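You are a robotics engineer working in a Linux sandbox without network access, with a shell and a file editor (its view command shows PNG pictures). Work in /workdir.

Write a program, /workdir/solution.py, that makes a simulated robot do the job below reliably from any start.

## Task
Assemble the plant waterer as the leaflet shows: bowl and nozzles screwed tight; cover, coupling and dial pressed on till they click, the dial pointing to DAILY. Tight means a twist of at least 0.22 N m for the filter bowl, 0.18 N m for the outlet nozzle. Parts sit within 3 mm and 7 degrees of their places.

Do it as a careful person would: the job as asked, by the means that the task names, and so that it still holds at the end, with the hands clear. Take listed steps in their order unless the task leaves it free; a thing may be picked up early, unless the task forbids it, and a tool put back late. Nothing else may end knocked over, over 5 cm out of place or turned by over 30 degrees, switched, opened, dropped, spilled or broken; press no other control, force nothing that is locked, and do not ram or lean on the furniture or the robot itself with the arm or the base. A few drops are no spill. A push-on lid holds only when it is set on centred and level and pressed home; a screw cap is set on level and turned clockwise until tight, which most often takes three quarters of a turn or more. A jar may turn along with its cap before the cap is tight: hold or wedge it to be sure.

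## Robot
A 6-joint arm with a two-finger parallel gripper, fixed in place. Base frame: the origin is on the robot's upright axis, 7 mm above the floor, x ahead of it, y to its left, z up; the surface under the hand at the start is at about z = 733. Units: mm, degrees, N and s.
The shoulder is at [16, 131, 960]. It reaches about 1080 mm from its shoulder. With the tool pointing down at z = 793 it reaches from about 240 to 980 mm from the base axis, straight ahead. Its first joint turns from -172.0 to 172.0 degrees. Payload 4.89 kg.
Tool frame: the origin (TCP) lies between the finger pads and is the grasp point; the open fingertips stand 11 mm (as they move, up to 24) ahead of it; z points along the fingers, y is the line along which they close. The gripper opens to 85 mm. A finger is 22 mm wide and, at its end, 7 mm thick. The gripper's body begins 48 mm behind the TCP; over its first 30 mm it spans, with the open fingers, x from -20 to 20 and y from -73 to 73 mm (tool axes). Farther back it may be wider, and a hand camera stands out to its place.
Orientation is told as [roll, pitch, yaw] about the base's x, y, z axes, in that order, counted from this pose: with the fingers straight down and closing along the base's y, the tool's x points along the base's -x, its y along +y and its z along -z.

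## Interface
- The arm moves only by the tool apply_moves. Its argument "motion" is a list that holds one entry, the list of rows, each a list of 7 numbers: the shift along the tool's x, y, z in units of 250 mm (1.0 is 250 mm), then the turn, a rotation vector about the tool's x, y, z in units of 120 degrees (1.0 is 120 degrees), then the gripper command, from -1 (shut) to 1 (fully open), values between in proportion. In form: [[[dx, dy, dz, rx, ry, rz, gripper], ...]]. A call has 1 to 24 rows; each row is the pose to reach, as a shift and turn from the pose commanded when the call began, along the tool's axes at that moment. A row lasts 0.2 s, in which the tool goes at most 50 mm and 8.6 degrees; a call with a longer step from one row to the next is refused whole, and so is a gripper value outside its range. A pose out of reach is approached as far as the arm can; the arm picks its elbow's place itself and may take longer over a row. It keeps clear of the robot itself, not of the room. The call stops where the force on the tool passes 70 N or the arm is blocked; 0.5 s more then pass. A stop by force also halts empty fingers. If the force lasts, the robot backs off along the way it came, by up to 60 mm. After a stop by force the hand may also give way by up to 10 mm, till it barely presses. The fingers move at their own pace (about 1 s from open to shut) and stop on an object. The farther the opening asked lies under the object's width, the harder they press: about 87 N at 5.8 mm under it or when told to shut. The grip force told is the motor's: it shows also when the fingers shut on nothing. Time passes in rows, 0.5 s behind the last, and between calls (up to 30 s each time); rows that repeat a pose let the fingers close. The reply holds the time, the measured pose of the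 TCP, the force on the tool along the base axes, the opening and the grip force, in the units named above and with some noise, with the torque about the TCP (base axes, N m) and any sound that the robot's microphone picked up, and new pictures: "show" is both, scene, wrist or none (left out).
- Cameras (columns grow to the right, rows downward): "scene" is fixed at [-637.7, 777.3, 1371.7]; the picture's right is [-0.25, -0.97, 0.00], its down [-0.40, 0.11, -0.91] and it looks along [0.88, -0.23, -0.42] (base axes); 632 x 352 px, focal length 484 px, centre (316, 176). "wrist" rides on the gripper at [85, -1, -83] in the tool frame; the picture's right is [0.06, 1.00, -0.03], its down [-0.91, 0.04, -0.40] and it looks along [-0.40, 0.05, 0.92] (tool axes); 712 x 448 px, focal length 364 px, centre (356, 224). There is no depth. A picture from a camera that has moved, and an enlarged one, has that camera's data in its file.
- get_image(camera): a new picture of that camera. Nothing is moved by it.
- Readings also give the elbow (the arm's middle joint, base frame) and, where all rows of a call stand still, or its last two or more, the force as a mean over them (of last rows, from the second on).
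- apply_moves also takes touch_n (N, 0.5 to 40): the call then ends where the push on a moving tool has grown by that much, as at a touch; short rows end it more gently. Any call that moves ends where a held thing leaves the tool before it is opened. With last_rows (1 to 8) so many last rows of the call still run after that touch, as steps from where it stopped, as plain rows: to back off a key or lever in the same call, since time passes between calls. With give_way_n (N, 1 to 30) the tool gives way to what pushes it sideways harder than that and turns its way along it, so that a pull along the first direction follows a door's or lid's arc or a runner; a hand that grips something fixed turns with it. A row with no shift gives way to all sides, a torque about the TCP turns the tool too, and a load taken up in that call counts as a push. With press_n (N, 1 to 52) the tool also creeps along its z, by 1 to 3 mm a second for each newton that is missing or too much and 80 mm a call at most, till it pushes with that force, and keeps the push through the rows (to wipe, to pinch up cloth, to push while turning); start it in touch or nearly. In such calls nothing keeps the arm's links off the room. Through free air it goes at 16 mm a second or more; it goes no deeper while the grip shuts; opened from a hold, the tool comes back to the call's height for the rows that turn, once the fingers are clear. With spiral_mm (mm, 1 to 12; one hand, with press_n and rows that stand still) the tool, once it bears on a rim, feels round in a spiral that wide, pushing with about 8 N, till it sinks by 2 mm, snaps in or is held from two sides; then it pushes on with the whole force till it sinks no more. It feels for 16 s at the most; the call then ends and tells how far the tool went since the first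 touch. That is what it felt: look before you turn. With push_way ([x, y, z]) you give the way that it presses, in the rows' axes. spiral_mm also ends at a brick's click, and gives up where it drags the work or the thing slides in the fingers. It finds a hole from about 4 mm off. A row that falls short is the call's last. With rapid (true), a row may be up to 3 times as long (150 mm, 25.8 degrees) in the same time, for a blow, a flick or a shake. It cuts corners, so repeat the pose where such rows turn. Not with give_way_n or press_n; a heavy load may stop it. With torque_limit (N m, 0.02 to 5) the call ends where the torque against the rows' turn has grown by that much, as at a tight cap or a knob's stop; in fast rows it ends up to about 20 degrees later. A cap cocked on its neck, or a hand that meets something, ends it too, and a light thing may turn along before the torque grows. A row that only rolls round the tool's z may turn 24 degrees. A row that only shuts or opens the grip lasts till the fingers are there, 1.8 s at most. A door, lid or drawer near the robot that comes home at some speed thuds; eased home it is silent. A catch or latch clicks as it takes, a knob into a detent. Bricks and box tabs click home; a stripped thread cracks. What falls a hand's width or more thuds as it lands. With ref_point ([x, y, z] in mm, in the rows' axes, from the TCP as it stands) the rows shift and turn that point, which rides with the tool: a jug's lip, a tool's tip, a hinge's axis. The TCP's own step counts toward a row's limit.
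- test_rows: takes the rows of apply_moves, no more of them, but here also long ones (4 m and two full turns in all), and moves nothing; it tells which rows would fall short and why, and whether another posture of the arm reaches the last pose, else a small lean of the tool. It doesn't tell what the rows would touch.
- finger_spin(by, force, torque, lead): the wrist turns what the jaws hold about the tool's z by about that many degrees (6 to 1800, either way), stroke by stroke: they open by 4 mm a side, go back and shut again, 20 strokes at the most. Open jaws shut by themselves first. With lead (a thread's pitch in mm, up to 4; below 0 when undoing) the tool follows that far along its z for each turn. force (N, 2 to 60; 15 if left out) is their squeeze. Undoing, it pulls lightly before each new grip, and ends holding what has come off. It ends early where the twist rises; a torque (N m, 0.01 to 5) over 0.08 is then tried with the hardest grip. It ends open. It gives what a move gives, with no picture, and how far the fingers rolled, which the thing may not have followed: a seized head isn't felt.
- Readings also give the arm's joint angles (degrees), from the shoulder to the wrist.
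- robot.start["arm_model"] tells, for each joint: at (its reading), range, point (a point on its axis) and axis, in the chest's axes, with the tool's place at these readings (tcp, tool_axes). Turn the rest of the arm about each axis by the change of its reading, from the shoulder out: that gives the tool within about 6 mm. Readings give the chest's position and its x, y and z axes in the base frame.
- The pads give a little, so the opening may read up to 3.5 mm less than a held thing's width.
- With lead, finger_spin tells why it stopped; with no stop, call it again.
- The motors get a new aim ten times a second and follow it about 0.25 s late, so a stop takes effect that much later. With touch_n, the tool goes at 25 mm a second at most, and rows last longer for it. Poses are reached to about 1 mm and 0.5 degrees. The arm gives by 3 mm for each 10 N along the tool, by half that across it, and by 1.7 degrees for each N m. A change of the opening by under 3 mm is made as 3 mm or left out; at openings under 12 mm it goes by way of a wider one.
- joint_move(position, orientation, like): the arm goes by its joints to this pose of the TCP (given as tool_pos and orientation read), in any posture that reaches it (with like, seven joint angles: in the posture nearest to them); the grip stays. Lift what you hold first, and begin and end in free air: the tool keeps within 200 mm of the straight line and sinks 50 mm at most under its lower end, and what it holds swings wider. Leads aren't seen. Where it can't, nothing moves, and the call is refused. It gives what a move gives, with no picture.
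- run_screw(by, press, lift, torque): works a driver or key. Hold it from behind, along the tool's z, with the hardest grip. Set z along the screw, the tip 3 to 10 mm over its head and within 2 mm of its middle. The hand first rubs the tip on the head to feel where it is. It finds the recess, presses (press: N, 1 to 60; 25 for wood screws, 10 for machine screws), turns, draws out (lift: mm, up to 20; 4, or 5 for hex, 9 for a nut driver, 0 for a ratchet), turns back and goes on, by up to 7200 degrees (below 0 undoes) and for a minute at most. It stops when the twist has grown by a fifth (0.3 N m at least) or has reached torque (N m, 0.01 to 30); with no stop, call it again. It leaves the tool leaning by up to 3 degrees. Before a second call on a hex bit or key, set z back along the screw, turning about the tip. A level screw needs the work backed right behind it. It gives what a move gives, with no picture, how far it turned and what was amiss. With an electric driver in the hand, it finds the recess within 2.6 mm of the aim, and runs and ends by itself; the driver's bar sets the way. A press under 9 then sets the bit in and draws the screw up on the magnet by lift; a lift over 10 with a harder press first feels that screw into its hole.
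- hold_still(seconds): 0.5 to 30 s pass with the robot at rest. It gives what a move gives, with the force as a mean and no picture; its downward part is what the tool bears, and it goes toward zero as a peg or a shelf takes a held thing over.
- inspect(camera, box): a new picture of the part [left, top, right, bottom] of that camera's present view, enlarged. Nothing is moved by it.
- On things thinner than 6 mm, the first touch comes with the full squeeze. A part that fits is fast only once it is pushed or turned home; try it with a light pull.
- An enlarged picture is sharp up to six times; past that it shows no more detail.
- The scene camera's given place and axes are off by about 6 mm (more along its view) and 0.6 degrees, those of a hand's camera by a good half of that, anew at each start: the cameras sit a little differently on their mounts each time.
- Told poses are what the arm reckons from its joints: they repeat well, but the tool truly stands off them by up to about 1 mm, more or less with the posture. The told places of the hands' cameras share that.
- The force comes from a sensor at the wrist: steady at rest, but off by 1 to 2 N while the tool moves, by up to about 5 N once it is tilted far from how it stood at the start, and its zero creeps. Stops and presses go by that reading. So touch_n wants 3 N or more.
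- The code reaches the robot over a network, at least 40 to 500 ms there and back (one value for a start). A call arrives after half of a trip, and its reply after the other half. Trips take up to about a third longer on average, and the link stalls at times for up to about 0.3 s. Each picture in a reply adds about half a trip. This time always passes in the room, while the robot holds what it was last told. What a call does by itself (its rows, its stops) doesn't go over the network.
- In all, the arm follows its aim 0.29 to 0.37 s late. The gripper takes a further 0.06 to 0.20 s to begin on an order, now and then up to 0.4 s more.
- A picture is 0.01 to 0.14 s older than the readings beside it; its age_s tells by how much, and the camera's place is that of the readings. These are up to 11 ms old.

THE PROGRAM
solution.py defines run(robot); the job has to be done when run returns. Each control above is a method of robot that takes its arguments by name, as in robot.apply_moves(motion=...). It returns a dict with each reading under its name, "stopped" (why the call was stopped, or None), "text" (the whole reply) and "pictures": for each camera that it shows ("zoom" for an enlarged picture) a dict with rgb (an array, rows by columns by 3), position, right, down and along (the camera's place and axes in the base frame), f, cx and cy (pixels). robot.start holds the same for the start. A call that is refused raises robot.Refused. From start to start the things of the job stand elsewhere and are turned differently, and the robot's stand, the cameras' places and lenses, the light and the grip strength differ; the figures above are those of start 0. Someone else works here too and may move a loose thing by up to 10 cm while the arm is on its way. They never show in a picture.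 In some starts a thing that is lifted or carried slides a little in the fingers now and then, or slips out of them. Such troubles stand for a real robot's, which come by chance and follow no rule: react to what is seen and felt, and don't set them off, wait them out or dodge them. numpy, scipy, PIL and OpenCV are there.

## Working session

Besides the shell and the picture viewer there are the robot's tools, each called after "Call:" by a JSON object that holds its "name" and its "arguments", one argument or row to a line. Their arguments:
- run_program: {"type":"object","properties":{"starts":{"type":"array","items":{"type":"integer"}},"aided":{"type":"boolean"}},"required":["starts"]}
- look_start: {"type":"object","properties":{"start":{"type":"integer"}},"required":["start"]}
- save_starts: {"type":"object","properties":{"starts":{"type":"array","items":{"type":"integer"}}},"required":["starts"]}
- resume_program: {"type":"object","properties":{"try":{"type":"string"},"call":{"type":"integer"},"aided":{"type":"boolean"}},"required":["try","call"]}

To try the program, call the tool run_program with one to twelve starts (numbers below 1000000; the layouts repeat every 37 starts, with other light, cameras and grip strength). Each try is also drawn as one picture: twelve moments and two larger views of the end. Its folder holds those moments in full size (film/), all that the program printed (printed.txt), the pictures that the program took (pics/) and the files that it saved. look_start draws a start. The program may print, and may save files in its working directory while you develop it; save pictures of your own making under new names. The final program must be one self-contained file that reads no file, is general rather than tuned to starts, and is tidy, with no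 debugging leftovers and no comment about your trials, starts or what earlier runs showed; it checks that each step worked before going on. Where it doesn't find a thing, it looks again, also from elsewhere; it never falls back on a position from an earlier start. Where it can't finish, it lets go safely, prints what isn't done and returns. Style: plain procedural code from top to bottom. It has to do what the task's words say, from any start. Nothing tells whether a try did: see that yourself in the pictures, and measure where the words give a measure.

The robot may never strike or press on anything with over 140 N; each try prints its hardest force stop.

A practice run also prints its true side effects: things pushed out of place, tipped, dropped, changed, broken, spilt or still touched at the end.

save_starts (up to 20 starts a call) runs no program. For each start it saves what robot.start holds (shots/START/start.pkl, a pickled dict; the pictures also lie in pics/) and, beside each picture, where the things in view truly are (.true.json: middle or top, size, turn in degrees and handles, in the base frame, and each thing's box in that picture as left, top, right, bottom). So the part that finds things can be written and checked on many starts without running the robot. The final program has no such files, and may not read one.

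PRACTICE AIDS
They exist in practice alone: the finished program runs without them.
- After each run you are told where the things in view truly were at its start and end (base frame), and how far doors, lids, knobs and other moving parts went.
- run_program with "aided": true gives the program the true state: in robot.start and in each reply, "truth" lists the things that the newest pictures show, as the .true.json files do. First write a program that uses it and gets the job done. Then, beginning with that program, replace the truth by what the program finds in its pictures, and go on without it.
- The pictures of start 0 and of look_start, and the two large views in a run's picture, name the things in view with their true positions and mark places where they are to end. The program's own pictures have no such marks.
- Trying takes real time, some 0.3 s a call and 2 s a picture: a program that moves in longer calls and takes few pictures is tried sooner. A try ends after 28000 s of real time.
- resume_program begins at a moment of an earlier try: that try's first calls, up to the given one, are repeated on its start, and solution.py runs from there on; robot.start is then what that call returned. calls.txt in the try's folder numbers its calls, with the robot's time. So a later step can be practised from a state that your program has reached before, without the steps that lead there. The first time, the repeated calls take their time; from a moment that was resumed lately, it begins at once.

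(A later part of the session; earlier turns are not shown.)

Call:
{"name": "run_program", "arguments": {
  "starts": [0,1,2,3,4,5,6,7,8,9,10,11],
  "aided": true
}}

```text
start 0: the program ran to its end; ended at 70 s after 48 calls; force stops 0; side effects: none; picture: runs/007_start0/film.png
truly, at the start (base frame, mm): filter seal middle [412.0, 618.0, 754.0], turned -49.0 degrees; filter screen middle [948.0, 225.0, 758.0], turned 31.0 degrees; timer battery middle [293.0, 435.0, 758.0], turned 11.0 degrees; timer battery middle [347.0, 700.0, 764.0], turned -49.0 degrees; blue dripper middle [508.0, 395.0, 743.0], turned -148.0 degrees; red dripper middle [548.0, 693.0, 743.0], turned 65.0 degrees; yellow dripper middle [633.0, 476.0, 743.0], turned -7.0 degrees; white dripper middle [517.0, 778.0, 743.0], turned -15.0 degrees; filter bowl middle [886.0, 282.0, 754.0], turned -28.0 degrees; battery cover middle [788.0, 350.0, 751.0], turned -53.0 degrees; timer dial middle [842.0, 54.0, 742.0], turned 101.0 degrees; hose coupling middle [188.0, 722.0, 748.0], turned 5.0 degrees; outlet nozzle middle [649.0, 542.0, 746.0], turned -61.0 degrees; outlet nozzle middle [917.0, 119.0, 746.0], turned 136.0 degrees; outlet nozzle middle [696.0, 419.0, 746.0], turned -58.0 degrees; outlet nozzle middle [520.0, 269.0, 746.0], turned 114.0 degrees
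truly, at the end (base frame, mm): filter seal middle [412.0, 618.0, 754.0], turned -49.0 degrees; filter screen middle [948.0, 225.0, 758.0], turned 31.0 degrees; timer battery middle [293.0, 435.0, 758.0], turned 11.0 degrees; timer battery middle [347.0, 700.0, 764.0], turned -49.0 degrees; blue dripper middle [508.0, 395.0, 743.0], turned -148.0 degrees; red dripper middle [548.0, 693.0, 743.0], turned 65.0 degrees; yellow dripper middle [633.0, 476.0, 743.0], turned -7.0 degrees; white dripper middle [517.0, 778.0, 743.0], turned -15.0 degrees; filter bowl middle [886.0, 282.0, 754.0], turned -28.0 degrees; battery cover middle [788.0, 350.0, 751.0], turned -53.0 degrees; timer dial middle [842.0, 54.0, 742.0], turned 101.0 degrees; hose coupling middle [188.0, 722.0, 748.0], turned 5.0 degrees; outlet nozzle middle [649.0, 542.0, 746.0], turned -61.0 degrees; outlet nozzle middle [917.0, 119.0, 746.0], turned 136.0 degrees; outlet nozzle middle [696.0, 419.0, 746.0], turned -58.0 degrees; outlet nozzle middle [520.0, 269.0, 746.0], turned 114.0 degrees
[540.74 445.39 733.37] -45.17 0.9768 [ 0.13 -0.69  5.73  0.5   0.14  0.16] 17 1
18 18 18 18 18 18

start 1: the program ran to its end; ended at 92 s after 48 calls; force stops 0; side effects: none; picture: runs/007_start1/film.png
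truly, at the start (base frame, mm): filter seal middle [157.0, 675.0, 759.0], turned 91.0 degrees; filter screen middle [559.0, 285.0, 762.0], turned 140.0 degrees; timer battery middle [167.0, 830.0, 763.0], turned 154.0 degrees; timer battery middle [130.0, 771.0, 768.0], turned -62.0 degrees; blue dripper middle [266.0, 445.0, 749.0], turned 98.0 degrees; red dripper middle [122.0, 490.0, 749.0], turned 75.0 degrees; yellow dripper middle [84.0, 528.0, 749.0], turned -137.0 degrees; white dripper middle [262.0, 751.0, 749.0], turned 74.0 degrees; filter bowl middle [185.0, 537.0, 759.0], turned -16.0 degrees; battery cover middle [461.0, 259.0, 756.0], turned -168.0 degrees; timer dial middle [580.0, 135.0, 747.0], turned -42.0 degrees; hose coupling middle [424.0, 621.0, 753.0], turned -162.0 degrees; outlet nozzle middle [376.0, 752.0, 751.0], turned -93.0 degrees; outlet nozzle middle [700.0, 391.0, 751.0], turned -9.0 degrees; outlet nozzle middle [540.0, 568.0, 751.0], turned 113.0 degrees; outlet nozzle middle [772.0, 327.0, 751.0], turned 34.0 degrees
truly, at the end (base frame, mm): filter seal middle [157.0, 675.0, 759.0], turned 91.0 degrees; filter screen middle [559.0, 285.0, 762.0], turned 140.0 degrees; timer battery middle [167.0, 830.0, 763.0], turned 154.0 degrees; timer battery middle [130.0, 771.0, 768.0], turned -62.0 degrees; blue dripper middle [266.0, 445.0, 749.0], turned 98.0 degrees; red dripper middle [122.0, 490.0, 749.0], turned 75.0 degrees; yellow dripper middle [84.0, 528.0, 749.0], turned -137.0 degrees; white dripper middle [262.0, 751.0, 749.0], turned 74.0 degrees; filter bowl middle [185.0, 537.0, 759.0], turned -16.0 degrees; battery cover middle [461.0, 259.0, 756.0], turned -168.0 degrees; timer dial middle [580.0, 135.0, 747.0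], turned -42.0 degrees; hose coupling middle [424.0, 621.0, 753.0], turned -162.0 degrees; outlet nozzle middle [376.0, 752.0, 751.0], turned -93.0 degrees; outlet nozzle middle [700.0, 391.0, 751.0], turned -9.0 degrees; outlet nozzle middle [540.0, 568.0, 751.0], turned 113.0 degrees; outlet nozzle middle [772.0, 327.0, 751.0], turned 34.0 degrees
[319.71 545.29 738.53] -39.627 0.9494 [ 0.89 -1.06 -3.51  0.13 -0.01  0.14] 17 1
18 18 18 18 18 18

start 2: the program ran to its end; ended at 69 s after 48 calls; force stops 0; side effects: none; picture: runs/007_start2/film.png
truly, at the start (base frame, mm): filter seal middle [494.0, 675.0, 756.0], turned 84.0 degrees; filter screen middle [669.0, -1.0, 759.0], turned 180.0 degrees; timer battery middle [317.0, 837.0, 760.0], turned -91.0 degrees; timer battery middle [511.0, 778.0, 766.0], turned 40.0 degrees; blue dripper middle [385.0, 496.0, 745.0], turned -146.0 degrees; red dripper middle [397.0, 483.0, 745.0], turned -146.0 degrees; yellow dripper middle [231.0, 496.0, 745.0], turned 160.0 degrees; white dripper middle [576.0, 535.0, 745.0], turned 49.0 degrees; filter bowl middle [450.0, 395.0, 756.0], turned -52.0 degrees; battery cover middle [648.0, 409.0, 753.0], turned 137.0 degrees; timer dial middle [605.0, 456.0, 744.0], turned -153.0 degrees; hose coupling middle [884.0, 67.0, 750.0], turned 66.0 degrees; outlet nozzle middle [494.0, 321.0, 748.0], turned 148.0 degrees; outlet nozzle middle [827.0, 358.0, 748.0], turned -171.0 degrees; outlet nozzle middle [601.0, 669.0, 748.0], turned 70.0 degrees; outlet nozzle middle [865.0, 248.0, 748.0], turned 74.0 degrees
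truly, at the end (base frame, mm): filter seal middle [494.0, 675.0, 756.0], turned 84.0 degrees; filter screen middle [669.0, -1.0, 759.0], turned 180.0 degrees; timer battery middle [317.0, 837.0, 760.0], turned -91.0 degrees; timer battery middle [511.0, 778.0, 766.0], turned 40.0 degrees; blue dripper middle [385.0, 496.0, 745.0], turned -146.0 degrees; red dripper middle [397.0, 483.0, 745.0], turned -146.0 degrees; yellow dripper middle [231.0, 496.0, 745.0], turned 160.0 degrees; white dripper middle [576.0, 535.0, 745.0], turned 49.0 degrees; filter bowl middle [450.0, 395.0, 756.0], turned -52.0 degrees; battery cover middle [648.0, 409.0, 753.0], turned 137.0 degrees; timer dial middle [605.0, 456.0, 744.0], turned -153.0 degrees; hose coupling middle [884.0, 67.0, 750.0], turned 66.0 degrees; outlet nozzle middle [494.0, 321.0, 748.0], turned 148.0 degrees; outlet nozzle middle [827.0, 358.0, 748.0], turned -171.0 degrees; outlet nozzle middle [601.0, 669.0, 748.0], turned 70.0 degrees; outlet nozzle middle [865.0, 248.0, 748.0], turned 74.0 degrees
[479.66 475.42 735.21] -50.353 0.9793 [ 2.67 -0.73 -0.83 -0.06  0.52  0.09] 17 1
18 18 18 18 18 18

start 3: the program ran to its end; ended at 69 s after 48 calls; force stops 0; side effects: none; picture: runs/007_start3/film.png
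truly, at the start (base frame, mm): filter seal middle [384.0, 751.0, 759.0], turned 139.0 degrees; filter screen middle [528.0, 273.0, 762.0], turned -164.0 degrees; timer battery middle [329.0, 509.0, 762.0], turned -130.0 degrees; timer battery middle [306.0, 817.0, 768.0], turned 100.0 degrees; blue dripper middle [543.0, 880.0, 748.0], turned 136.0 degrees; red dripper middle [513.0, 790.0, 748.0], turned -24.0 degrees; yellow dripper middle [494.0, 401.0, 748.0], turned 14.0 degrees; white dripper middle [528.0, 666.0, 748.0], turned -119.0 degrees; filter bowl middle [673.0, 175.0, 758.0], turned -85.0 degrees; battery cover middle [624.0, 609.0, 756.0], turned -120.0 degrees; timer dial middle [893.0, 161.0, 747.0], turned -38.0 degrees; hose coupling middle [217.0, 649.0, 752.0], turned -106.0 degrees; outlet nozzle middle [684.0, 577.0, 751.0], turned -106.0 degrees; outlet nozzle middle [630.0, 849.0, 751.0], turned 45.0 degrees; outlet nozzle middle [729.0, 477.0, 751.0], turned -40.0 degrees; outlet nozzle middle [840.0, 195.0, 751.0], turned 111.0 degrees
truly, at the end (base frame, mm): filter seal middle [384.0, 751.0, 759.0], turned 139.0 degrees; filter screen middle [528.0, 273.0, 762.0], turned -164.0 degrees; timer battery middle [329.0, 509.0, 762.0], turned -130.0 degrees; timer battery middle [306.0, 817.0, 768.0], turned 100.0 degrees; blue dripper middle [543.0, 880.0, 748.0], turned 136.0 degrees; red dripper middle [513.0, 790.0, 748.0], turned -24.0 degrees; yellow dripper middle [494.0, 401.0, 748.0], turned 14.0 degrees; white dripper middle [528.0, 666.0, 748.0], turned -119.0 degrees; filter bowl middle [673.0, 175.0, 758.0], turned -85.0 degrees; battery cover middle [624.0, 609.0, 756.0], turned -120.0 degrees; timer dial middle [893.0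, 161.0, 747.0], turned -38.0 degrees; hose coupling middle [217.0, 649.0, 752.0], turned -106.0 degrees; outlet nozzle middle [684.0, 577.0, 751.0], turned -106.0 degrees; outlet nozzle middle [630.0, 849.0, 751.0], turned 45.0 degrees; outlet nozzle middle [729.0, 477.0, 751.0], turned -40.0 degrees; outlet nozzle middle [840.0, 195.0, 751.0], turned 111.0 degrees
[529.95 526.21 737.4 ] -41.95 0.9444 [-1.98  2.63  9.64 -0.21  0.06 -0.33] 17 1
18 18 18 18 18 25

start 4: the program ran to its end; ended at 80 s after 48 calls; force stops 0; side effects: none; picture: runs/007_start4/film.png
truly, at the start (base frame, mm): filter seal middle [358.0, 712.0, 763.0], turned -41.0 degrees; filter screen middle [857.0, 30.0, 767.0], turned 162.0 degrees; timer battery middle [241.0, 650.0, 767.0], turned 33.0 degrees; timer battery middle [303.0, 795.0, 772.0], turned -131.0 degrees; blue dripper middle [143.0, 640.0, 753.0], turned 89.0 degrees; red dripper middle [317.0, 510.0, 753.0], turned 84.0 degrees; yellow dripper middle [379.0, 413.0, 753.0], turned -19.0 degrees; white dripper middle [224.0, 682.0, 753.0], turned -99.0 degrees; filter bowl middle [408.0, 78.0, 763.0], turned 38.0 degrees; battery cover middle [668.0, 409.0, 761.0], turned -178.0 degrees; timer dial middle [742.0, 421.0, 752.0], turned -59.0 degrees; hose coupling middle [616.0, 487.0, 757.0], turned -100.0 degrees; outlet nozzle middle [559.0, 582.0, 755.0], turned 10.0 degrees; outlet nozzle middle [484.0, 543.0, 755.0], turned -128.0 degrees; outlet nozzle middle [511.0, 156.0, 755.0], turned 79.0 degrees; outlet nozzle middle [827.0, 199.0, 755.0], turned 51.0 degrees
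truly, at the end (base frame, mm): filter seal middle [358.0, 712.0, 763.0], turned -41.0 degrees; filter screen middle [857.0, 30.0, 767.0], turned 162.0 degrees; timer battery middle [241.0, 650.0, 767.0], turned 33.0 degrees; timer battery middle [303.0, 795.0, 772.0], turned -131.0 degrees; blue dripper middle [143.0, 640.0, 753.0], turned 89.0 degrees; red dripper middle [317.0, 510.0, 753.0], turned 84.0 degrees; yellow dripper middle [379.0, 413.0, 753.0], turned -19.0 degrees; white dripper middle [224.0, 682.0, 753.0], turned -99.0 degrees; filter bowl middle [408.0, 78.0, 763.0], turned 38.0 degrees; battery cover middle [668.0, 409.0, 761.0], turned -178.0 degrees; timer dial middle [742.0, 421.0, 752.0], turned -59.0 degrees; hose coupling middle [616.0, 487.0, 757.0], turned -100.0 degrees; outlet nozzle middle [559.0, 582.0, 755.0], turned 10.0 degrees; outlet nozzle middle [484.0, 543.0, 755.0], turned -128.0 degrees; outlet nozzle middle [511.0, 156.0, 755.0], turned 79.0 degrees; outlet nozzle middle [827.0, 199.0, 755.0], turned 51.0 degrees
[443.69 442.69 743.39] -50.836 0.9296 [ 1.74 -1.04 -3.72 -0.08 -0.14 -0.14] 17 1
18 18 18 18 18 18

start 5: the program ran to its end; ended at 75 s after 48 calls; force stops 0; side effects: none; picture: runs/007_start5/film.png
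truly, at the start (base frame, mm): filter seal middle [437.0, 801.0, 757.0], turned -60.0 degrees; filter screen middle [769.0, 201.0, 760.0], turned -178.0 degrees; timer battery middle [303.0, 703.0, 760.0], turned -51.0 degrees; timer battery middle [390.0, 894.0, 766.0], turned -60.0 degrees; blue dripper middle [630.0, 831.0, 746.0], turned -45.0 degrees; red dripper middle [474.0, 705.0, 746.0], turned 146.0 degrees; yellow dripper middle [403.0, 566.0, 746.0], turned 24.0 degrees; white dripper middle [523.0, 739.0, 746.0], turned -131.0 degrees; filter bowl middle [581.0, 251.0, 756.0], turned -77.0 degrees; battery cover middle [477.0, 391.0, 754.0], turned 62.0 degrees; timer dial middle [701.0, 519.0, 744.0], turned -155.0 degrees; hose coupling middle [524.0, 850.0, 750.0], turned 65.0 degrees; outlet nozzle middle [644.0, 687.0, 748.0], turned 109.0 degrees; outlet nozzle middle [567.0, 787.0, 748.0], turned 60.0 degrees; outlet nozzle middle [631.0, 615.0, 748.0], turned -104.0 degrees; outlet nozzle middle [728.0, 420.0, 748.0], turned -51.0 degrees
truly, at the end (base frame, mm): filter seal middle [437.0, 801.0, 757.0], turned -60.0 degrees; filter screen middle [769.0, 201.0, 760.0], turned -178.0 degrees; timer battery middle [303.0, 703.0, 760.0], turned -51.0 degrees; timer battery middle [390.0, 894.0, 766.0], turned -60.0 degrees; blue dripper middle [630.0, 831.0, 746.0], turned -45.0 degrees; red dripper middle [474.0, 705.0, 746.0], turned 146.0 degrees; yellow dripper middle [403.0, 566.0, 746.0], turned 24.0 degrees; white dripper middle [523.0, 739.0, 746.0], turned -131.0 degrees; filter bowl middle [581.0, 251.0, 756.0], turned -77.0 degrees; battery cover middle [477.0, 391.0, 754.0], turned 62.0 degrees; timer dial middle [701.0, 519.0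, 744.0], turned -155.0 degrees; hose coupling middle [524.0, 850.0, 750.0], turned 65.0 degrees; outlet nozzle middle [644.0, 687.0, 748.0], turned 109.0 degrees; outlet nozzle middle [567.0, 787.0, 748.0], turned 60.0 degrees; outlet nozzle middle [631.0, 615.0, 748.0], turned -104.0 degrees; outlet nozzle middle [728.0, 420.0, 748.0], turned -51.0 degrees
[522.67 564.82 735.74] -49.492 0.9735 [-2.2  -4.14 -0.54 -0.1  -0.06  0.05] 17 1
18 18 18 25 18 18

start 6: the program ran to its end; ended at 67 s after 48 calls; force stops 0; side effects: none; picture: runs/007_start6/film.png
truly, at the start (base frame, mm): filter seal middle [196.0, 768.0, 770.0], turned -13.0 degrees; filter screen middle [513.0, 520.0, 773.0], turned -89.0 degrees; timer battery middle [202.0, 536.0, 774.0], turned 106.0 degrees; timer battery middle [97.0, 795.0, 779.0], turned -13.0 degrees; blue dripper middle [285.0, 775.0, 759.0], turned -29.0 degrees; red dripper middle [238.0, 582.0, 759.0], turned 158.0 degrees; yellow dripper middle [438.0, 726.0, 759.0], turned -95.0 degrees; white dripper middle [383.0, 659.0, 759.0], turned -84.0 degrees; filter bowl middle [433.0, 265.0, 770.0], turned 170.0 degrees; battery cover middle [553.0, 192.0, 767.0], turned -118.0 degrees; timer dial middle [621.0, 501.0, 758.0], turned -51.0 degrees; hose coupling middle [286.0, 462.0, 764.0], turned 130.0 degrees; outlet nozzle middle [449.0, 543.0, 762.0], turned 169.0 degrees; outlet nozzle middle [523.0, 691.0, 762.0], turned -95.0 degrees; outlet nozzle middle [634.0, 225.0, 762.0], turned 64.0 degrees; outlet nozzle middle [676.0, 526.0, 762.0], turned 135.0 degrees
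truly, at the end (base frame, mm): filter seal middle [196.0, 768.0, 770.0], turned -13.0 degrees; filter screen middle [513.0, 520.0, 773.0], turned -89.0 degrees; timer battery middle [202.0, 536.0, 774.0], turned 106.0 degrees; timer battery middle [97.0, 795.0, 779.0], turned -13.0 degrees; blue dripper middle [285.0, 775.0, 759.0], turned -29.0 degrees; red dripper middle [238.0, 582.0, 759.0], turned 158.0 degrees; yellow dripper middle [438.0, 726.0, 759.0], turned -95.0 degrees; white dripper middle [383.0, 659.0, 759.0], turned -84.0 degrees; filter bowl middle [433.0, 265.0, 770.0], turned 170.0 degrees; battery cover middle [553.0, 192.0, 767.0], turned -118.0 degrees; timer dial middle [621.0, 501.0, 758.0], turned -51.0 degrees; hose coupling middle [286.0, 462.0, 764.0], turned 130.0 degrees; outlet nozzle middle [449.0, 543.0, 762.0], turned 169.0 degrees; outlet nozzle middle [523.0, 691.0, 762.0], turned -95.0 degrees; outlet nozzle middle [634.0, 225.0, 762.0], turned 64.0 degrees; outlet nozzle middle [676.0, 526.0, 762.0], turned 135.0 degrees
[379.12 507.44 749.21] -46.875 0.9602 [-0.9   1.67 -0.64  0.46 -0.14  0.04] 17 1
18 18 18 18 18 18

start 7: the program ran to its end; ended at 74 s after 50 calls; force stops 0; side effects: none; picture: runs/007_start7/film.png
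truly, at the start (base frame, mm): filter seal middle [210.0, 598.0, 758.0], turned -38.0 degrees; filter screen middle [551.0, 319.0, 761.0], turned 177.0 degrees; timer battery middle [395.0, 658.0, 761.0], turned -50.0 degrees; timer battery middle [135.0, 663.0, 767.0], turned -38.0 degrees; blue dripper middle [386.0, 727.0, 748.0], turned -47.0 degrees; red dripper middle [259.0, 877.0, 748.0], turned 28.0 degrees; yellow dripper middle [444.0, 646.0, 748.0], turned 138.0 degrees; white dripper middle [247.0, 451.0, 748.0], turned 123.0 degrees; filter bowl middle [825.0, 164.0, 758.0], turned -162.0 degrees; battery cover middle [878.0, 350.0, 755.0], turned 121.0 degrees; timer dial middle [804.0, 365.0, 746.0], turned 158.0 degrees; hose coupling middle [665.0, 469.0, 752.0], turned 112.0 degrees; outlet nozzle middle [459.0, 411.0, 750.0], turned -77.0 degrees; outlet nozzle middle [577.0, 556.0, 750.0], turned 94.0 degrees; outlet nozzle middle [507.0, 593.0, 750.0], turned -60.0 degrees; outlet nozzle middle [728.0, 401.0, 750.0], turned -66.0 degrees
truly, at the end (base frame, mm): filter seal middle [210.0, 598.0, 758.0], turned -38.0 degrees; filter screen middle [551.0, 319.0, 761.0], turned 177.0 degrees; timer battery middle [395.0, 658.0, 761.0], turned -50.0 degrees; timer battery middle [135.0, 663.0, 767.0], turned -38.0 degrees; blue dripper middle [386.0, 727.0, 748.0], turned -47.0 degrees; red dripper middle [259.0, 877.0, 748.0], turned 28.0 degrees; yellow dripper middle [444.0, 646.0, 748.0], turned 138.0 degrees; white dripper middle [247.0, 451.0, 748.0], turned 123.0 degrees; filter bowl middle [825.0, 164.0, 758.0], turned -162.0 degrees; battery cover middle [878.0, 350.0, 755.0], turned 121.0 degrees; timer dial middle [804.0, 365.0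, 746.0], turned 158.0 degrees; hose coupling middle [665.0, 469.0, 752.0], turned 112.0 degrees; outlet nozzle middle [459.0, 411.0, 750.0], turned -77.0 degrees; outlet nozzle middle [577.0, 556.0, 750.0], turned 94.0 degrees; outlet nozzle middle [507.0, 593.0, 750.0], turned -60.0 degrees; outlet nozzle middle [728.0, 401.0, 750.0], turned -66.0 degrees
[456.94 501.2  737.74] -40.282 0.9246 [ 4.79  1.31 -6.84 -0.03  0.11 -0.26] 18 1
18 18 18 18 18 18

start 8: the program ran to its end; ended at 88 s after 48 calls; force stops 0; side effects: none; picture: runs/007_start8/film.png
truly, at the start (base frame, mm): filter seal middle [365.0, 801.0, 758.0], turned -31.0 degrees; filter screen middle [753.0, 230.0, 762.0], turned 75.0 degrees; timer battery middle [531.0, 754.0, 762.0], turned 7.0 degrees; timer battery middle [280.0, 859.0, 767.0], turned -149.0 degrees; blue dripper middle [389.0, 909.0, 748.0], turned -30.0 degrees; red dripper middle [171.0, 796.0, 748.0], turned -91.0 degrees; yellow dripper middle [366.0, 460.0, 748.0], turned -30.0 degrees; white dripper middle [290.0, 612.0, 748.0], turned -153.0 degrees; filter bowl middle [719.0, 332.0, 758.0], turned 162.0 degrees; battery cover middle [541.0, 604.0, 756.0], turned -133.0 degrees; timer dial middle [724.0, 559.0, 747.0], turned 139.0 degrees; hose coupling middle [432.0, 432.0, 752.0], turned 125.0 degrees; outlet nozzle middle [216.0, 544.0, 750.0], turned -145.0 degrees; outlet nozzle middle [611.0, 323.0, 750.0], turned -98.0 degrees; outlet nozzle middle [461.0, 615.0, 750.0], turned -11.0 degrees; outlet nozzle middle [552.0, 249.0, 750.0], turned 156.0 degrees
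truly, at the end (base frame, mm): filter seal middle [365.0, 801.0, 758.0], turned -31.0 degrees; filter screen middle [753.0, 230.0, 762.0], turned 75.0 degrees; timer battery middle [531.0, 754.0, 762.0], turned 7.0 degrees; timer battery middle [280.0, 859.0, 767.0], turned -149.0 degrees; blue dripper middle [389.0, 909.0, 748.0], turned -30.0 degrees; red dripper middle [171.0, 796.0, 748.0], turned -91.0 degrees; yellow dripper middle [366.0, 460.0, 748.0], turned -30.0 degrees; white dripper middle [290.0, 612.0, 748.0], turned -153.0 degrees; filter bowl middle [719.0, 332.0, 758.0], turned 162.0 degrees; battery cover middle [541.0, 604.0, 756.0], turned -133.0 degrees; timer dial middle [724.0, 559.0, 747.0], turned 139.0 degrees; hose coupling middle [432.0, 432.0, 752.0], turned 125.0 degrees; outlet nozzle middle [216.0, 544.0, 750.0], turned -145.0 degrees; outlet nozzle middle [611.0, 323.0, 750.0], turned -98.0 degrees; outlet nozzle middle [461.0, 615.0, 750.0], turned -11.0 degrees; outlet nozzle middle [552.0, 249.0, 750.0], turned 156.0 degrees
[413.02 569.05 738.47] -43.907 0.9274 [ 0.7  -4.02  7.8   0.07  0.19  0.32] 17 1
18 18 18 18 18 18

start 9: the program ran to its end; ended at 90 s after 50 calls; force stops 0; side effects: none; picture: runs/007_start9/film.png
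truly, at the start (base frame, mm): filter seal middle [388.0, 529.0, 756.0], turned -76.0 degrees; filter screen middle [778.0, 383.0, 759.0], turned 88.0 degrees; timer battery middle [367.0, 821.0, 760.0], turned -61.0 degrees; timer battery middle [340.0, 623.0, 766.0], turned 167.0 degrees; blue dripper middle [492.0, 653.0, 745.0], turned -2.0 degrees; red dripper middle [606.0, 552.0, 745.0], turned -163.0 degrees; yellow dripper middle [548.0, 682.0, 745.0], turned -47.0 degrees; white dripper middle [387.0, 771.0, 745.0], turned -87.0 degrees; filter bowl middle [990.0, 226.0, 755.0], turned -110.0 degrees; battery cover middle [944.0, 40.0, 753.0], turned 166.0 degrees; timer dial middle [646.0, 117.0, 743.0], turned 161.0 degrees; hose coupling middle [820.0, 466.0, 749.0], turned -34.0 degrees; outlet nozzle middle [716.0, 608.0, 747.0], turned 89.0 degrees; outlet nozzle middle [741.0, 542.0, 747.0], turned -150.0 degrees; outlet nozzle middle [551.0, 422.0, 748.0], turned 170.0 degrees; outlet nozzle middle [808.0, 56.0, 747.0], turned -27.0 degrees
truly, at the end (base frame, mm): filter seal middle [388.0, 529.0, 756.0], turned -76.0 degrees; filter screen middle [778.0, 383.0, 759.0], turned 88.0 degrees; timer battery middle [367.0, 821.0, 760.0], turned -61.0 degrees; timer battery middle [340.0, 623.0, 766.0], turned 167.0 degrees; blue dripper middle [492.0, 653.0, 745.0], turned -2.0 degrees; red dripper middle [606.0, 552.0, 745.0], turned -163.0 degrees; yellow dripper middle [548.0, 682.0, 745.0], turned -47.0 degrees; white dripper middle [387.0, 771.0, 745.0], turned -87.0 degrees; filter bowl middle [990.0, 226.0, 755.0], turned -110.0 degrees; battery cover middle [944.0, 40.0, 753.0], turned 166.0 degrees; timer dial middle [646.0, 117.0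, 743.0], turned 161.0 degrees; hose coupling middle [820.0, 466.0, 749.0], turned -34.0 degrees; outlet nozzle middle [716.0, 608.0, 747.0], turned 89.0 degrees; outlet nozzle middle [741.0, 542.0, 747.0], turned -150.0 degrees; outlet nozzle middle [551.0, 422.0, 748.0], turned 170.0 degrees; outlet nozzle middle [808.0, 56.0, 747.0], turned -27.0 degrees
[618.38 434.26 734.46] -50.231 0.9951 [ 1.27  0.14 -0.23 -0.09 -0.14  0.43] 18 1
18 18 18 18 18 25

start 10: the program ran to its end; ended at 73 s after 48 calls; force stops 0; side effects: none; picture: runs/007_start10/film.png
truly, at the start (base frame, mm): filter seal middle [299.0, 713.0, 750.0], turned -40.0 degrees; filter screen middle [792.0, 364.0, 753.0], turned 40.0 degrees; timer battery middle [199.0, 461.0, 754.0], turned -109.0 degrees; timer battery middle [226.0, 780.0, 759.0], turned -40.0 degrees; blue dripper middle [457.0, 592.0, 740.0], turned 109.0 degrees; red dripper middle [242.0, 576.0, 740.0], turned -153.0 degrees; yellow dripper middle [391.0, 318.0, 740.0], turned -137.0 degrees; white dripper middle [294.0, 848.0, 740.0], turned -20.0 degrees; filter bowl middle [794.0, 134.0, 750.0], turned -121.0 degrees; battery cover middle [636.0, -66.0, 747.0], turned -154.0 degrees; hose coupling middle [631.0, 440.0, 744.0], turned -110.0 degrees; outlet nozzle middle [512.0, 190.0, 742.0], turned 160.0 degrees; outlet nozzle middle [922.0, 326.0, 742.0], turned 111.0 degrees; outlet nozzle middle [564.0, 496.0, 742.0], turned 172.0 degrees; outlet nozzle middle [570.0, 151.0, 742.0], turned -3.0 degrees; parts block middle [248.0, 719.0, 742.0], turned -40.0 degrees
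truly, at the end (base frame, mm): filter seal middle [299.0, 713.0, 750.0], turned -40.0 degrees; filter screen middle [792.0, 364.0, 753.0], turned 40.0 degrees; timer battery middle [199.0, 461.0, 754.0], turned -109.0 degrees; timer battery middle [226.0, 780.0, 759.0], turned -40.0 degrees; blue dripper middle [457.0, 592.0, 740.0], turned 109.0 degrees; red dripper middle [242.0, 576.0, 740.0], turned -153.0 degrees; yellow dripper middle [391.0, 318.0, 740.0], turned -137.0 degrees; white dripper middle [294.0, 848.0, 740.0], turned -20.0 degrees; filter bowl middle [794.0, 134.0, 750.0], turned -121.0 degrees; battery cover middle [636.0, -66.0, 747.0], turned -154.0 degrees; timer dial middle [887.0, 129.0, 738.0], turned -12.0 degrees; hose coupling middle [631.0, 440.0, 744.0], turned -110.0 degrees; outlet nozzle middle [512.0, 190.0, 742.0], turned 160.0 degrees; outlet nozzle middle [922.0, 326.0, 742.0], turned 111.0 degrees; outlet nozzle middle [564.0, 496.0, 742.0], turned 172.0 degrees; outlet nozzle middle [570.0, 151.0, 742.0], turned -3.0 degrees
[462.82 443.99 729.99] -45.365 0.9292 [ 1.72  1.35  5.09  0.15 -0.34 -0.19] 17 1
18 18 18 18 18 18

start 11: the program ran to its end; ended at 71 s after 48 calls; force stops 0; side effects: none; picture: runs/007_start11/film.png
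truly, at the start (base frame, mm): filter seal middle [232.0, 735.0, 755.0], turned 128.0 degrees; filter screen middle [642.0, 235.0, 759.0], turned 97.0 degrees; timer battery middle [454.0, 513.0, 759.0], turned 1.0 degrees; timer battery middle [177.0, 818.0, 764.0], turned 19.0 degrees; blue dripper middle [171.0, 496.0, 745.0], turned 66.0 degrees; red dripper middle [358.0, 760.0, 745.0], turned -84.0 degrees; yellow dripper middle [196.0, 564.0, 745.0], turned 158.0 degrees; white dripper middle [165.0, 621.0, 745.0], turned 22.0 degrees; filter bowl middle [776.0, 170.0, 755.0], turned -100.0 degrees; battery cover middle [801.0, 448.0, 752.0], turned 169.0 degrees; timer dial middle [566.0, 211.0, 744.0], turned 75.0 degrees; hose coupling middle [553.0, 642.0, 749.0], turned 106.0 degrees; outlet nozzle middle [368.0, 344.0, 747.0], turned -90.0 degrees; outlet nozzle middle [700.0, 470.0, 747.0], turned 115.0 degrees; outlet nozzle middle [729.0, 265.0, 747.0], turned -90.0 degrees; outlet nozzle middle [896.0, 254.0, 747.0], turned 137.0 degrees
truly, at the end (base frame, mm): filter seal middle [232.0, 735.0, 755.0], turned 128.0 degrees; filter screen middle [642.0, 235.0, 759.0], turned 97.0 degrees; timer battery middle [454.0, 513.0, 759.0], turned 1.0 degrees; timer battery middle [177.0, 818.0, 764.0], turned 19.0 degrees; blue dripper middle [171.0, 496.0, 745.0], turned 66.0 degrees; red dripper middle [358.0, 760.0, 745.0], turned -84.0 degrees; yellow dripper middle [196.0, 564.0, 745.0], turned 158.0 degrees; white dripper middle [165.0, 621.0, 745.0], turned 22.0 degrees; filter bowl middle [776.0, 170.0, 755.0], turned -100.0 degrees; battery cover middle [801.0, 448.0, 752.0], turned 169.0 degrees; timer dial middle [566.0, 211.0, 744.0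], turned 75.0 degrees; hose coupling middle [553.0, 642.0, 749.0], turned 106.0 degrees; outlet nozzle middle [368.0, 344.0, 747.0], turned -90.0 degrees; outlet nozzle middle [700.0, 470.0, 747.0], turned 115.0 degrees; outlet nozzle middle [729.0, 265.0, 747.0], turned -90.0 degrees; outlet nozzle middle [896.0, 254.0, 747.0], turned 137.0 degrees
[398.36 478.64 735.39] -40.196 0.934 [ 1.51 -2.46  4.58 -0.24 -0.12  0.09] 17 1
18 18 18 18 18 18
```

```bash
cd /workdir && ls && cat src/a_arm.py src/b_cam.py
```

```text
cal.pkl
dev.py
mont.py
pics
runs
shots
solution.py
src
start0
t1.py
t2.py
t3.py
t4.py
t5.py
t6.py
t7.py
t_ik.py
tt.py
u.py
v
"""Assembles the plant waterer in the leaflet's order, guided by the wrist camera and by touch."""
from functools import cache
from types import SimpleNamespace

import cv2
import numpy as np
from scipy.spatial.transform import Rotation

UP = np.array([0.0, 0.0, 1.0])
FINGERS_DOWN = np.diag([-1.0, 1.0, -1.0])
ROUGH_TABLE_Z = 733.0

# The body's frame lies on the table under the battery box: x toward the outlets, y away from DAILY.
# All sizes are nominal ones in mm; the scale that is measured on the body holds for the parts too.
BODY_X = (-160, 300)
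INLET_X, FILTER_X, DIAL_X = -135, -75, 58
BATTERY_HOLES = (-13, 13)
OUTLETS = (110, 162, 214, 266)

arm = SimpleNamespace()
world = SimpleNamespace()


class Setback(Exception):
    """A step has not worked."""


# ---------------------------------------------------------------- geometry

def unit(v):
    v = np.asarray(v, float)
    return v / np.maximum(np.linalg.norm(v, axis=-1, keepdims=True), 1e-12)


def turn(axis, degrees):
    return Rotation.from_rotvec(unit(axis) * np.radians(degrees)).as_matrix()


def turn_by(vector):
    return Rotation.from_rotvec(np.radians(vector)).as_matrix()


def turn_vector(matrix):
    return np.degrees(Rotation.from_matrix(matrix).as_rotvec())


def angle_between(a, b):
    return float(np.degrees(np.arccos(np.clip(unit(a) @ unit(b), -1, 1))))


def swing(a, b):
    """The shortest turn that takes direction a to direction b."""
    axis = np.cross(a, b)
    if np.linalg.norm(axis) < 1e-9:
        axis = np.cross(a, [0.6, 0.8, 0.0])
    return turn(axis, angle_between(a, b))


def level(degrees):
    return np.array([np.cos(np.radians(degrees)), np.sin(np.radians(degrees)), 0.0])


def heading(v):
    return float(np.degrees(np.arctan2(v[1], v[0])))


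def wrapped(degrees):
    return (degrees + 180) % 360 - 180


def at_height(point, z):
    return np.array([point[0], point[1], z])


# ---------------------------------------------------------------- the arm

def take_reading(reply):
    arm.pos = np.array(reply["tool_pos"], float)
    arm.rot = Rotation.from_euler("xyz", reply["orientation"], degrees=True).as_matrix() @ FINGERS_DOWN
    arm.width = reply["gripper_width"]
    arm.force = np.array(reply["contact_force"], float)
    arm.torque = np.array(reply["torque"], float)
    return reply


def set_up_arm(robot):
    start = robot.start
    arm.robot = robot
    arm.opening = 85.0
    arm.load = None
    take_reading(start)
    model = start["arm_model"]
    point, axis = np.array(model["point"]), np.array(model["axis"])
    across = np.eye(3) - np.outer(axis[1], axis[1])
    arm.root = np.array(start["chest position"]) + point[0]
    arm.upper = np.linalg.norm(across @ (point[3] - point[1]))
    arm.fore = np.linalg.norm(across @ (point[4] - point[3]))
    arm.side = (point[5] - point[0]) @ axis[1]
    arm.wrist = (point[5] - point[6]) @ axis[5]
    arm.hand = (np.array(model["tcp"]) - point[5]) @ axis[6]
    arm.limits = np.array(model["range"])[[0, 1, 3, 4, 5, 6]]
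    view = start["pictures"]["wrist"]
    arm.eye = arm.rot.T @ (np.array(view["position"]) - arm.pos)
    arm.eye_axes = arm.rot.T @ np.column_stack([view["right"], view["down"], view["along"]])
    arm.focal = view["f"]
    arm.frame = np.array(view["rgb"].shape[1::-1])
    arm.eye_error = np.zeros(6)


def wrist_axes(pos, pointing):
    """The hand's pivot, the arm's plane and the last but one joint's axis for a tool position and direction."""
    pivot = pos - arm.hand * pointing - arm.root
    reach = max(np.hypot(pivot[0], pivot[1]), arm.side + 1)
    bearing = heading(pivot) - np.degrees(np.arcsin(arm.side / reach))
    return pivot, bearing, unit(np.cross(level(bearing + 90), pointing))


def joints_for(pos, rot):
    """The six joint angles at a tool pose, or None where the arm can't reach it with some room to spare."""
    pivot, bearing, axis = wrist_axes(pos, rot[:, 2])
    out = level(bearing)
    knuckle = pivot + arm.wrist * axis
    r, h = knuckle @ out, knuckle[2]
    bend = (r * r + h * h - arm.upper ** 2 - arm.fore ** 2) / (2 * arm.upper * arm.fore)
    if not -0.9 < bend < 0.985 or r < 110:
        return None
    elbow = np.arccos(bend)
    shoulder = np.arctan2(r, h) - np.arctan2(arm.fore * np.sin(elbow), arm.upper + arm.fore * bend)
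    pitch = shoulder + elbow - np.arctan2(axis[2], -axis @ out)
    side = np.arccos(rot[:, 2] @ level(bearing + 90))
    roll = np.arctan2(np.cross(axis, rot[:, 0]) @ rot[:, 2], axis @ rot[:, 0])
    joints = np.array([bearing, *np.degrees([shoulder, elbow, pitch, side, roll])])
    inside = np.all(joints > arm.limits[:, 0] + 3) and np.all(joints < arm.limits[:, 1] - 3)
    return joints if inside and 20 < joints[4] < 160 else None


def wrist_roll(pos, rot):
    axis = wrist_axes(pos, rot[:, 2])[2]
    return float(np.degrees(np.arctan2(np.cross(axis, rot[:, 0]) @ rot[:, 2], axis @ rot[:, 0])))


def poses_between(start, end, step=40.0, turn_step=7.5):
    """Poses along a straight way, turning the way round that the last joint allows."""
    (p0, r0), (p1, r1) = start, end
    roll0, roll1 = wrist_roll(p0, r0), wrist_roll(p1, r1)
    lean = turn_vector(swing(r0[:, 2], r1[:, 2]))
    count = max(1, int(np.ceil(np.linalg.norm(p1 - p0) / step)))
    while True:
        poses = []
        for share in np.linspace(0, 1, count + 1):
            pos, z = p0 + share * (p1 - p0), turn_by(share * lean) @ r0[:, 2]
            x = turn(z, roll0 + share * (roll1 - roll0)) @ wrist_axes(pos, z)[2]
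            poses.append((pos, np.column_stack([x, np.cross(z, x), z])))
        largest = max(np.linalg.norm(turn_vector(a[1].T @ b[1])) for a, b in zip(poses, poses[1:]))
        if largest <= turn_step:
            return poses[1:]
        count = max(count + 1, int(count * largest / turn_step))


def send(poses, **options):
    """One call of apply_moves through poses that are given in the base frame."""
    grip = float(np.clip(arm.opening / 42.5 - 1, -1, 1))
    rows = [[*(arm.rot.T @ (pos - arm.pos) / 250).tolist(), *(turn_vector(arm.rot.T @ rot) / 120).tolist(), grip]
            for pos, rot in poses]
    return take_reading(arm.robot.apply_moves(motion=[rows], **options))


def follow(poses, **options):
    for first in range(0, len(poses), 22):
        batch = poses[first:first + 22]
        reply = send(batch + batch[-1:] * 2, **options)
        if reply["stopped"]:
            break
    return reply


def move(pos, rot=None, step=40.0, **options):
    rot = arm.rot if rot is None else rot
    return follow(poses_between((arm.pos, arm.rot), (np.asarray(pos, float), rot), step), **options)


# ---------------------------------------------------------------- pictures

def make_view(picture):
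    return SimpleNamespace(
        image=np.asarray(picture["rgb"], np.float32), focal=float(picture["f"]),
        centre=np.array([picture["cx"], picture["cy"]]) - 0.5, told_eye=np.array(picture["position"], float),
        told_axes=np.column_stack([picture["right"], picture["down"], picture["along"]]),
        fingers=finger_blocks(arm.pos, arm.rot, arm.width))


def camera(view, error=None):
    """The place and axes of a view's camera, with the measured error of its mount taken out."""
    error = arm.eye_error if error is None else error
    return view.told_eye + view.told_axes @ error[:3], view.told_axes @ turn_by(error[3:])


def project(view, points, error=None):
    eye, axes = camera(view, error)
    local = (np.asarray(points) - eye) @ axes
    return view.centre + view.focal * local[..., :2] / np.maximum(local[..., 2:], 5.0)


def on_level(view, pixels, z):
    """Where the rays through these pixels meet the level plane at height z."""
    eye, axes = camera(view)
    rays = (np.asarray(pixels) - view.centre) / view.focal @ axes[:, :2].T + axes[:, 2]
    return eye + rays * (z - eye[2]) / np.minimum(rays[..., 2:], -1e-3)


def sample(image, pixels):
    pixels = np.asarray(pixels, np.float32)
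    return cv2.remap(image, pixels[..., 0], pixels[..., 1], cv2.INTER_LINEAR, borderMode=cv2.BORDER_REPLICATE)


def in_picture(view, pixels, margin=2):
    return np.all((pixels >= margin) & (pixels < np.array(view.image.shape[1::-1]) - margin), axis=-1)


def circle(centre, radius, count=32, axes=np.eye(3)):
    """Points on a circle, each with the circle's direction there."""
    angles = np.linspace(0, 2 * np.pi, count, endpoint=False)[:, None]
    out = np.cos(angles) * axes[:, 0] + np.sin(angles) * axes[:, 1]
    return np.hstack([centre + radius * out, np.cross(axes[:, 2], out)])


def line(a, b, count=12):
    a, b = np.asarray(a, float), np.asarray(b, float)
    shares = np.linspace(0.08, 0.92, count)[:, None]
    return np.hstack([a + shares * (b - a), np.tile(unit(b - a), (count, 1))])


def edge_pixels(view, edges, error=None):
    pixels = project(view, edges[:, :3], error)
    along = unit(project(view, edges[:, :3] + 0.1 * edges[:, 3:], error) - pixels)
    return pixels, along[:, ::-1] * [1, -1]


def nearest_edges(view, pixels, normals, reach):
    """How far along each normal the plainest edge lies, in pixels, and how plain it is."""
    if not hasattr(view, "tones"):
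        view.tones = cv2.GaussianBlur(np.log(view.image + 25), (0, 0), 0.9)
    steps = np.arange(-int(reach) - 2, int(reach) + 3)
    spots = pixels[:, None] + steps[:, None] * normals[:, None]
    along = normals[:, None, ::-1] * [1.5, -1.5]
    profile = sum(sample(view.tones, spots + k * along) for k in (-1, 0, 1)) / 3
    slope = np.linalg.norm(profile[:, 2:] - profile[:, :-2], axis=2)
    peak = (slope[:, 1:-1] >= slope[:, :-2]) & (slope[:, 1:-1] > slope[:, 2:])
    best = np.argmax(slope[:, 1:-1] * peak * np.exp(-0.7 * (steps[2:-2] / reach) ** 2), axis=1)
    rows = np.arange(len(pixels))
    before, middle, after = (slope[rows, best + k] for k in range(3))
    shift = 0.5 * (before - after) / np.minimum(before - 2 * middle + after, -1e-6)
    return steps[2:-2][best] + np.clip(shift, -0.5, 0.5), middle * peak[rows, best]


def fit_edges(outline, guess, doubt, views, reaches):
    """Adjusts the numbers in guess until outline(numbers, view) lies on the edges in the views.

    outline gives pixels, normals, which of them are in sight and the pixels per mm. doubt tells how far
    each number may be off. Returns the numbers and the share of the outline that lies on an edge.
    """
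    guess, doubt = np.array(guess, float), np.array(doubt, float)
    numbers = guess.copy()
    for reach in reaches:
        slopes, gaps, weights, slack = [], [], [], []
        for view in views:
            pixels, normals, seen, zoom = outline(numbers, view)
            seen = seen & in_picture(view, pixels)
            if not seen.any():
                continue
            gap, plainness = nearest_edges(view, pixels[seen], normals[seen], max(2.0, reach * zoom))
            moved = [np.sum((outline(numbers + nudge, view)[0] - pixels) * normals, axis=1)[seen]
                     for nudge in np.diag(0.01 * doubt)]
            slopes.append(np.transpose(moved) / (0.01 * zoom))
            gaps.append(gap / zoom)
            weights.append(np.clip((plainness - 0.02) / 0.1, 0, 1))
            slack.append(np.full(len(gap), max(0.2, 0.8 / zoom)))
        if not gaps:
            return numbers, 0.0
        slopes, gaps, weights, slack = (np.concatenate(x) for x in (slopes, gaps, weights, slack))
        step = np.zeros(len(numbers))
        for spread in (1.0, 0.6, 0.4, 0.3, 0.25):
            left = gaps - slopes @ step
            trust = weights / (1 + (left / np.maximum(slack, spread * reach)) ** 2) ** 2 / (3 * slack) ** 2
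            step = np.linalg.solve(slopes.T @ (slopes * trust[:, None]) + np.eye(len(step)),
                                   slopes.T @ (trust * gaps) - (numbers - guess) / doubt)
        numbers = numbers + step * doubt
    return numbers, float(np.mean((np.abs(gaps - slopes @ step) < 2 * slack) & (weights > 0.2)))
```

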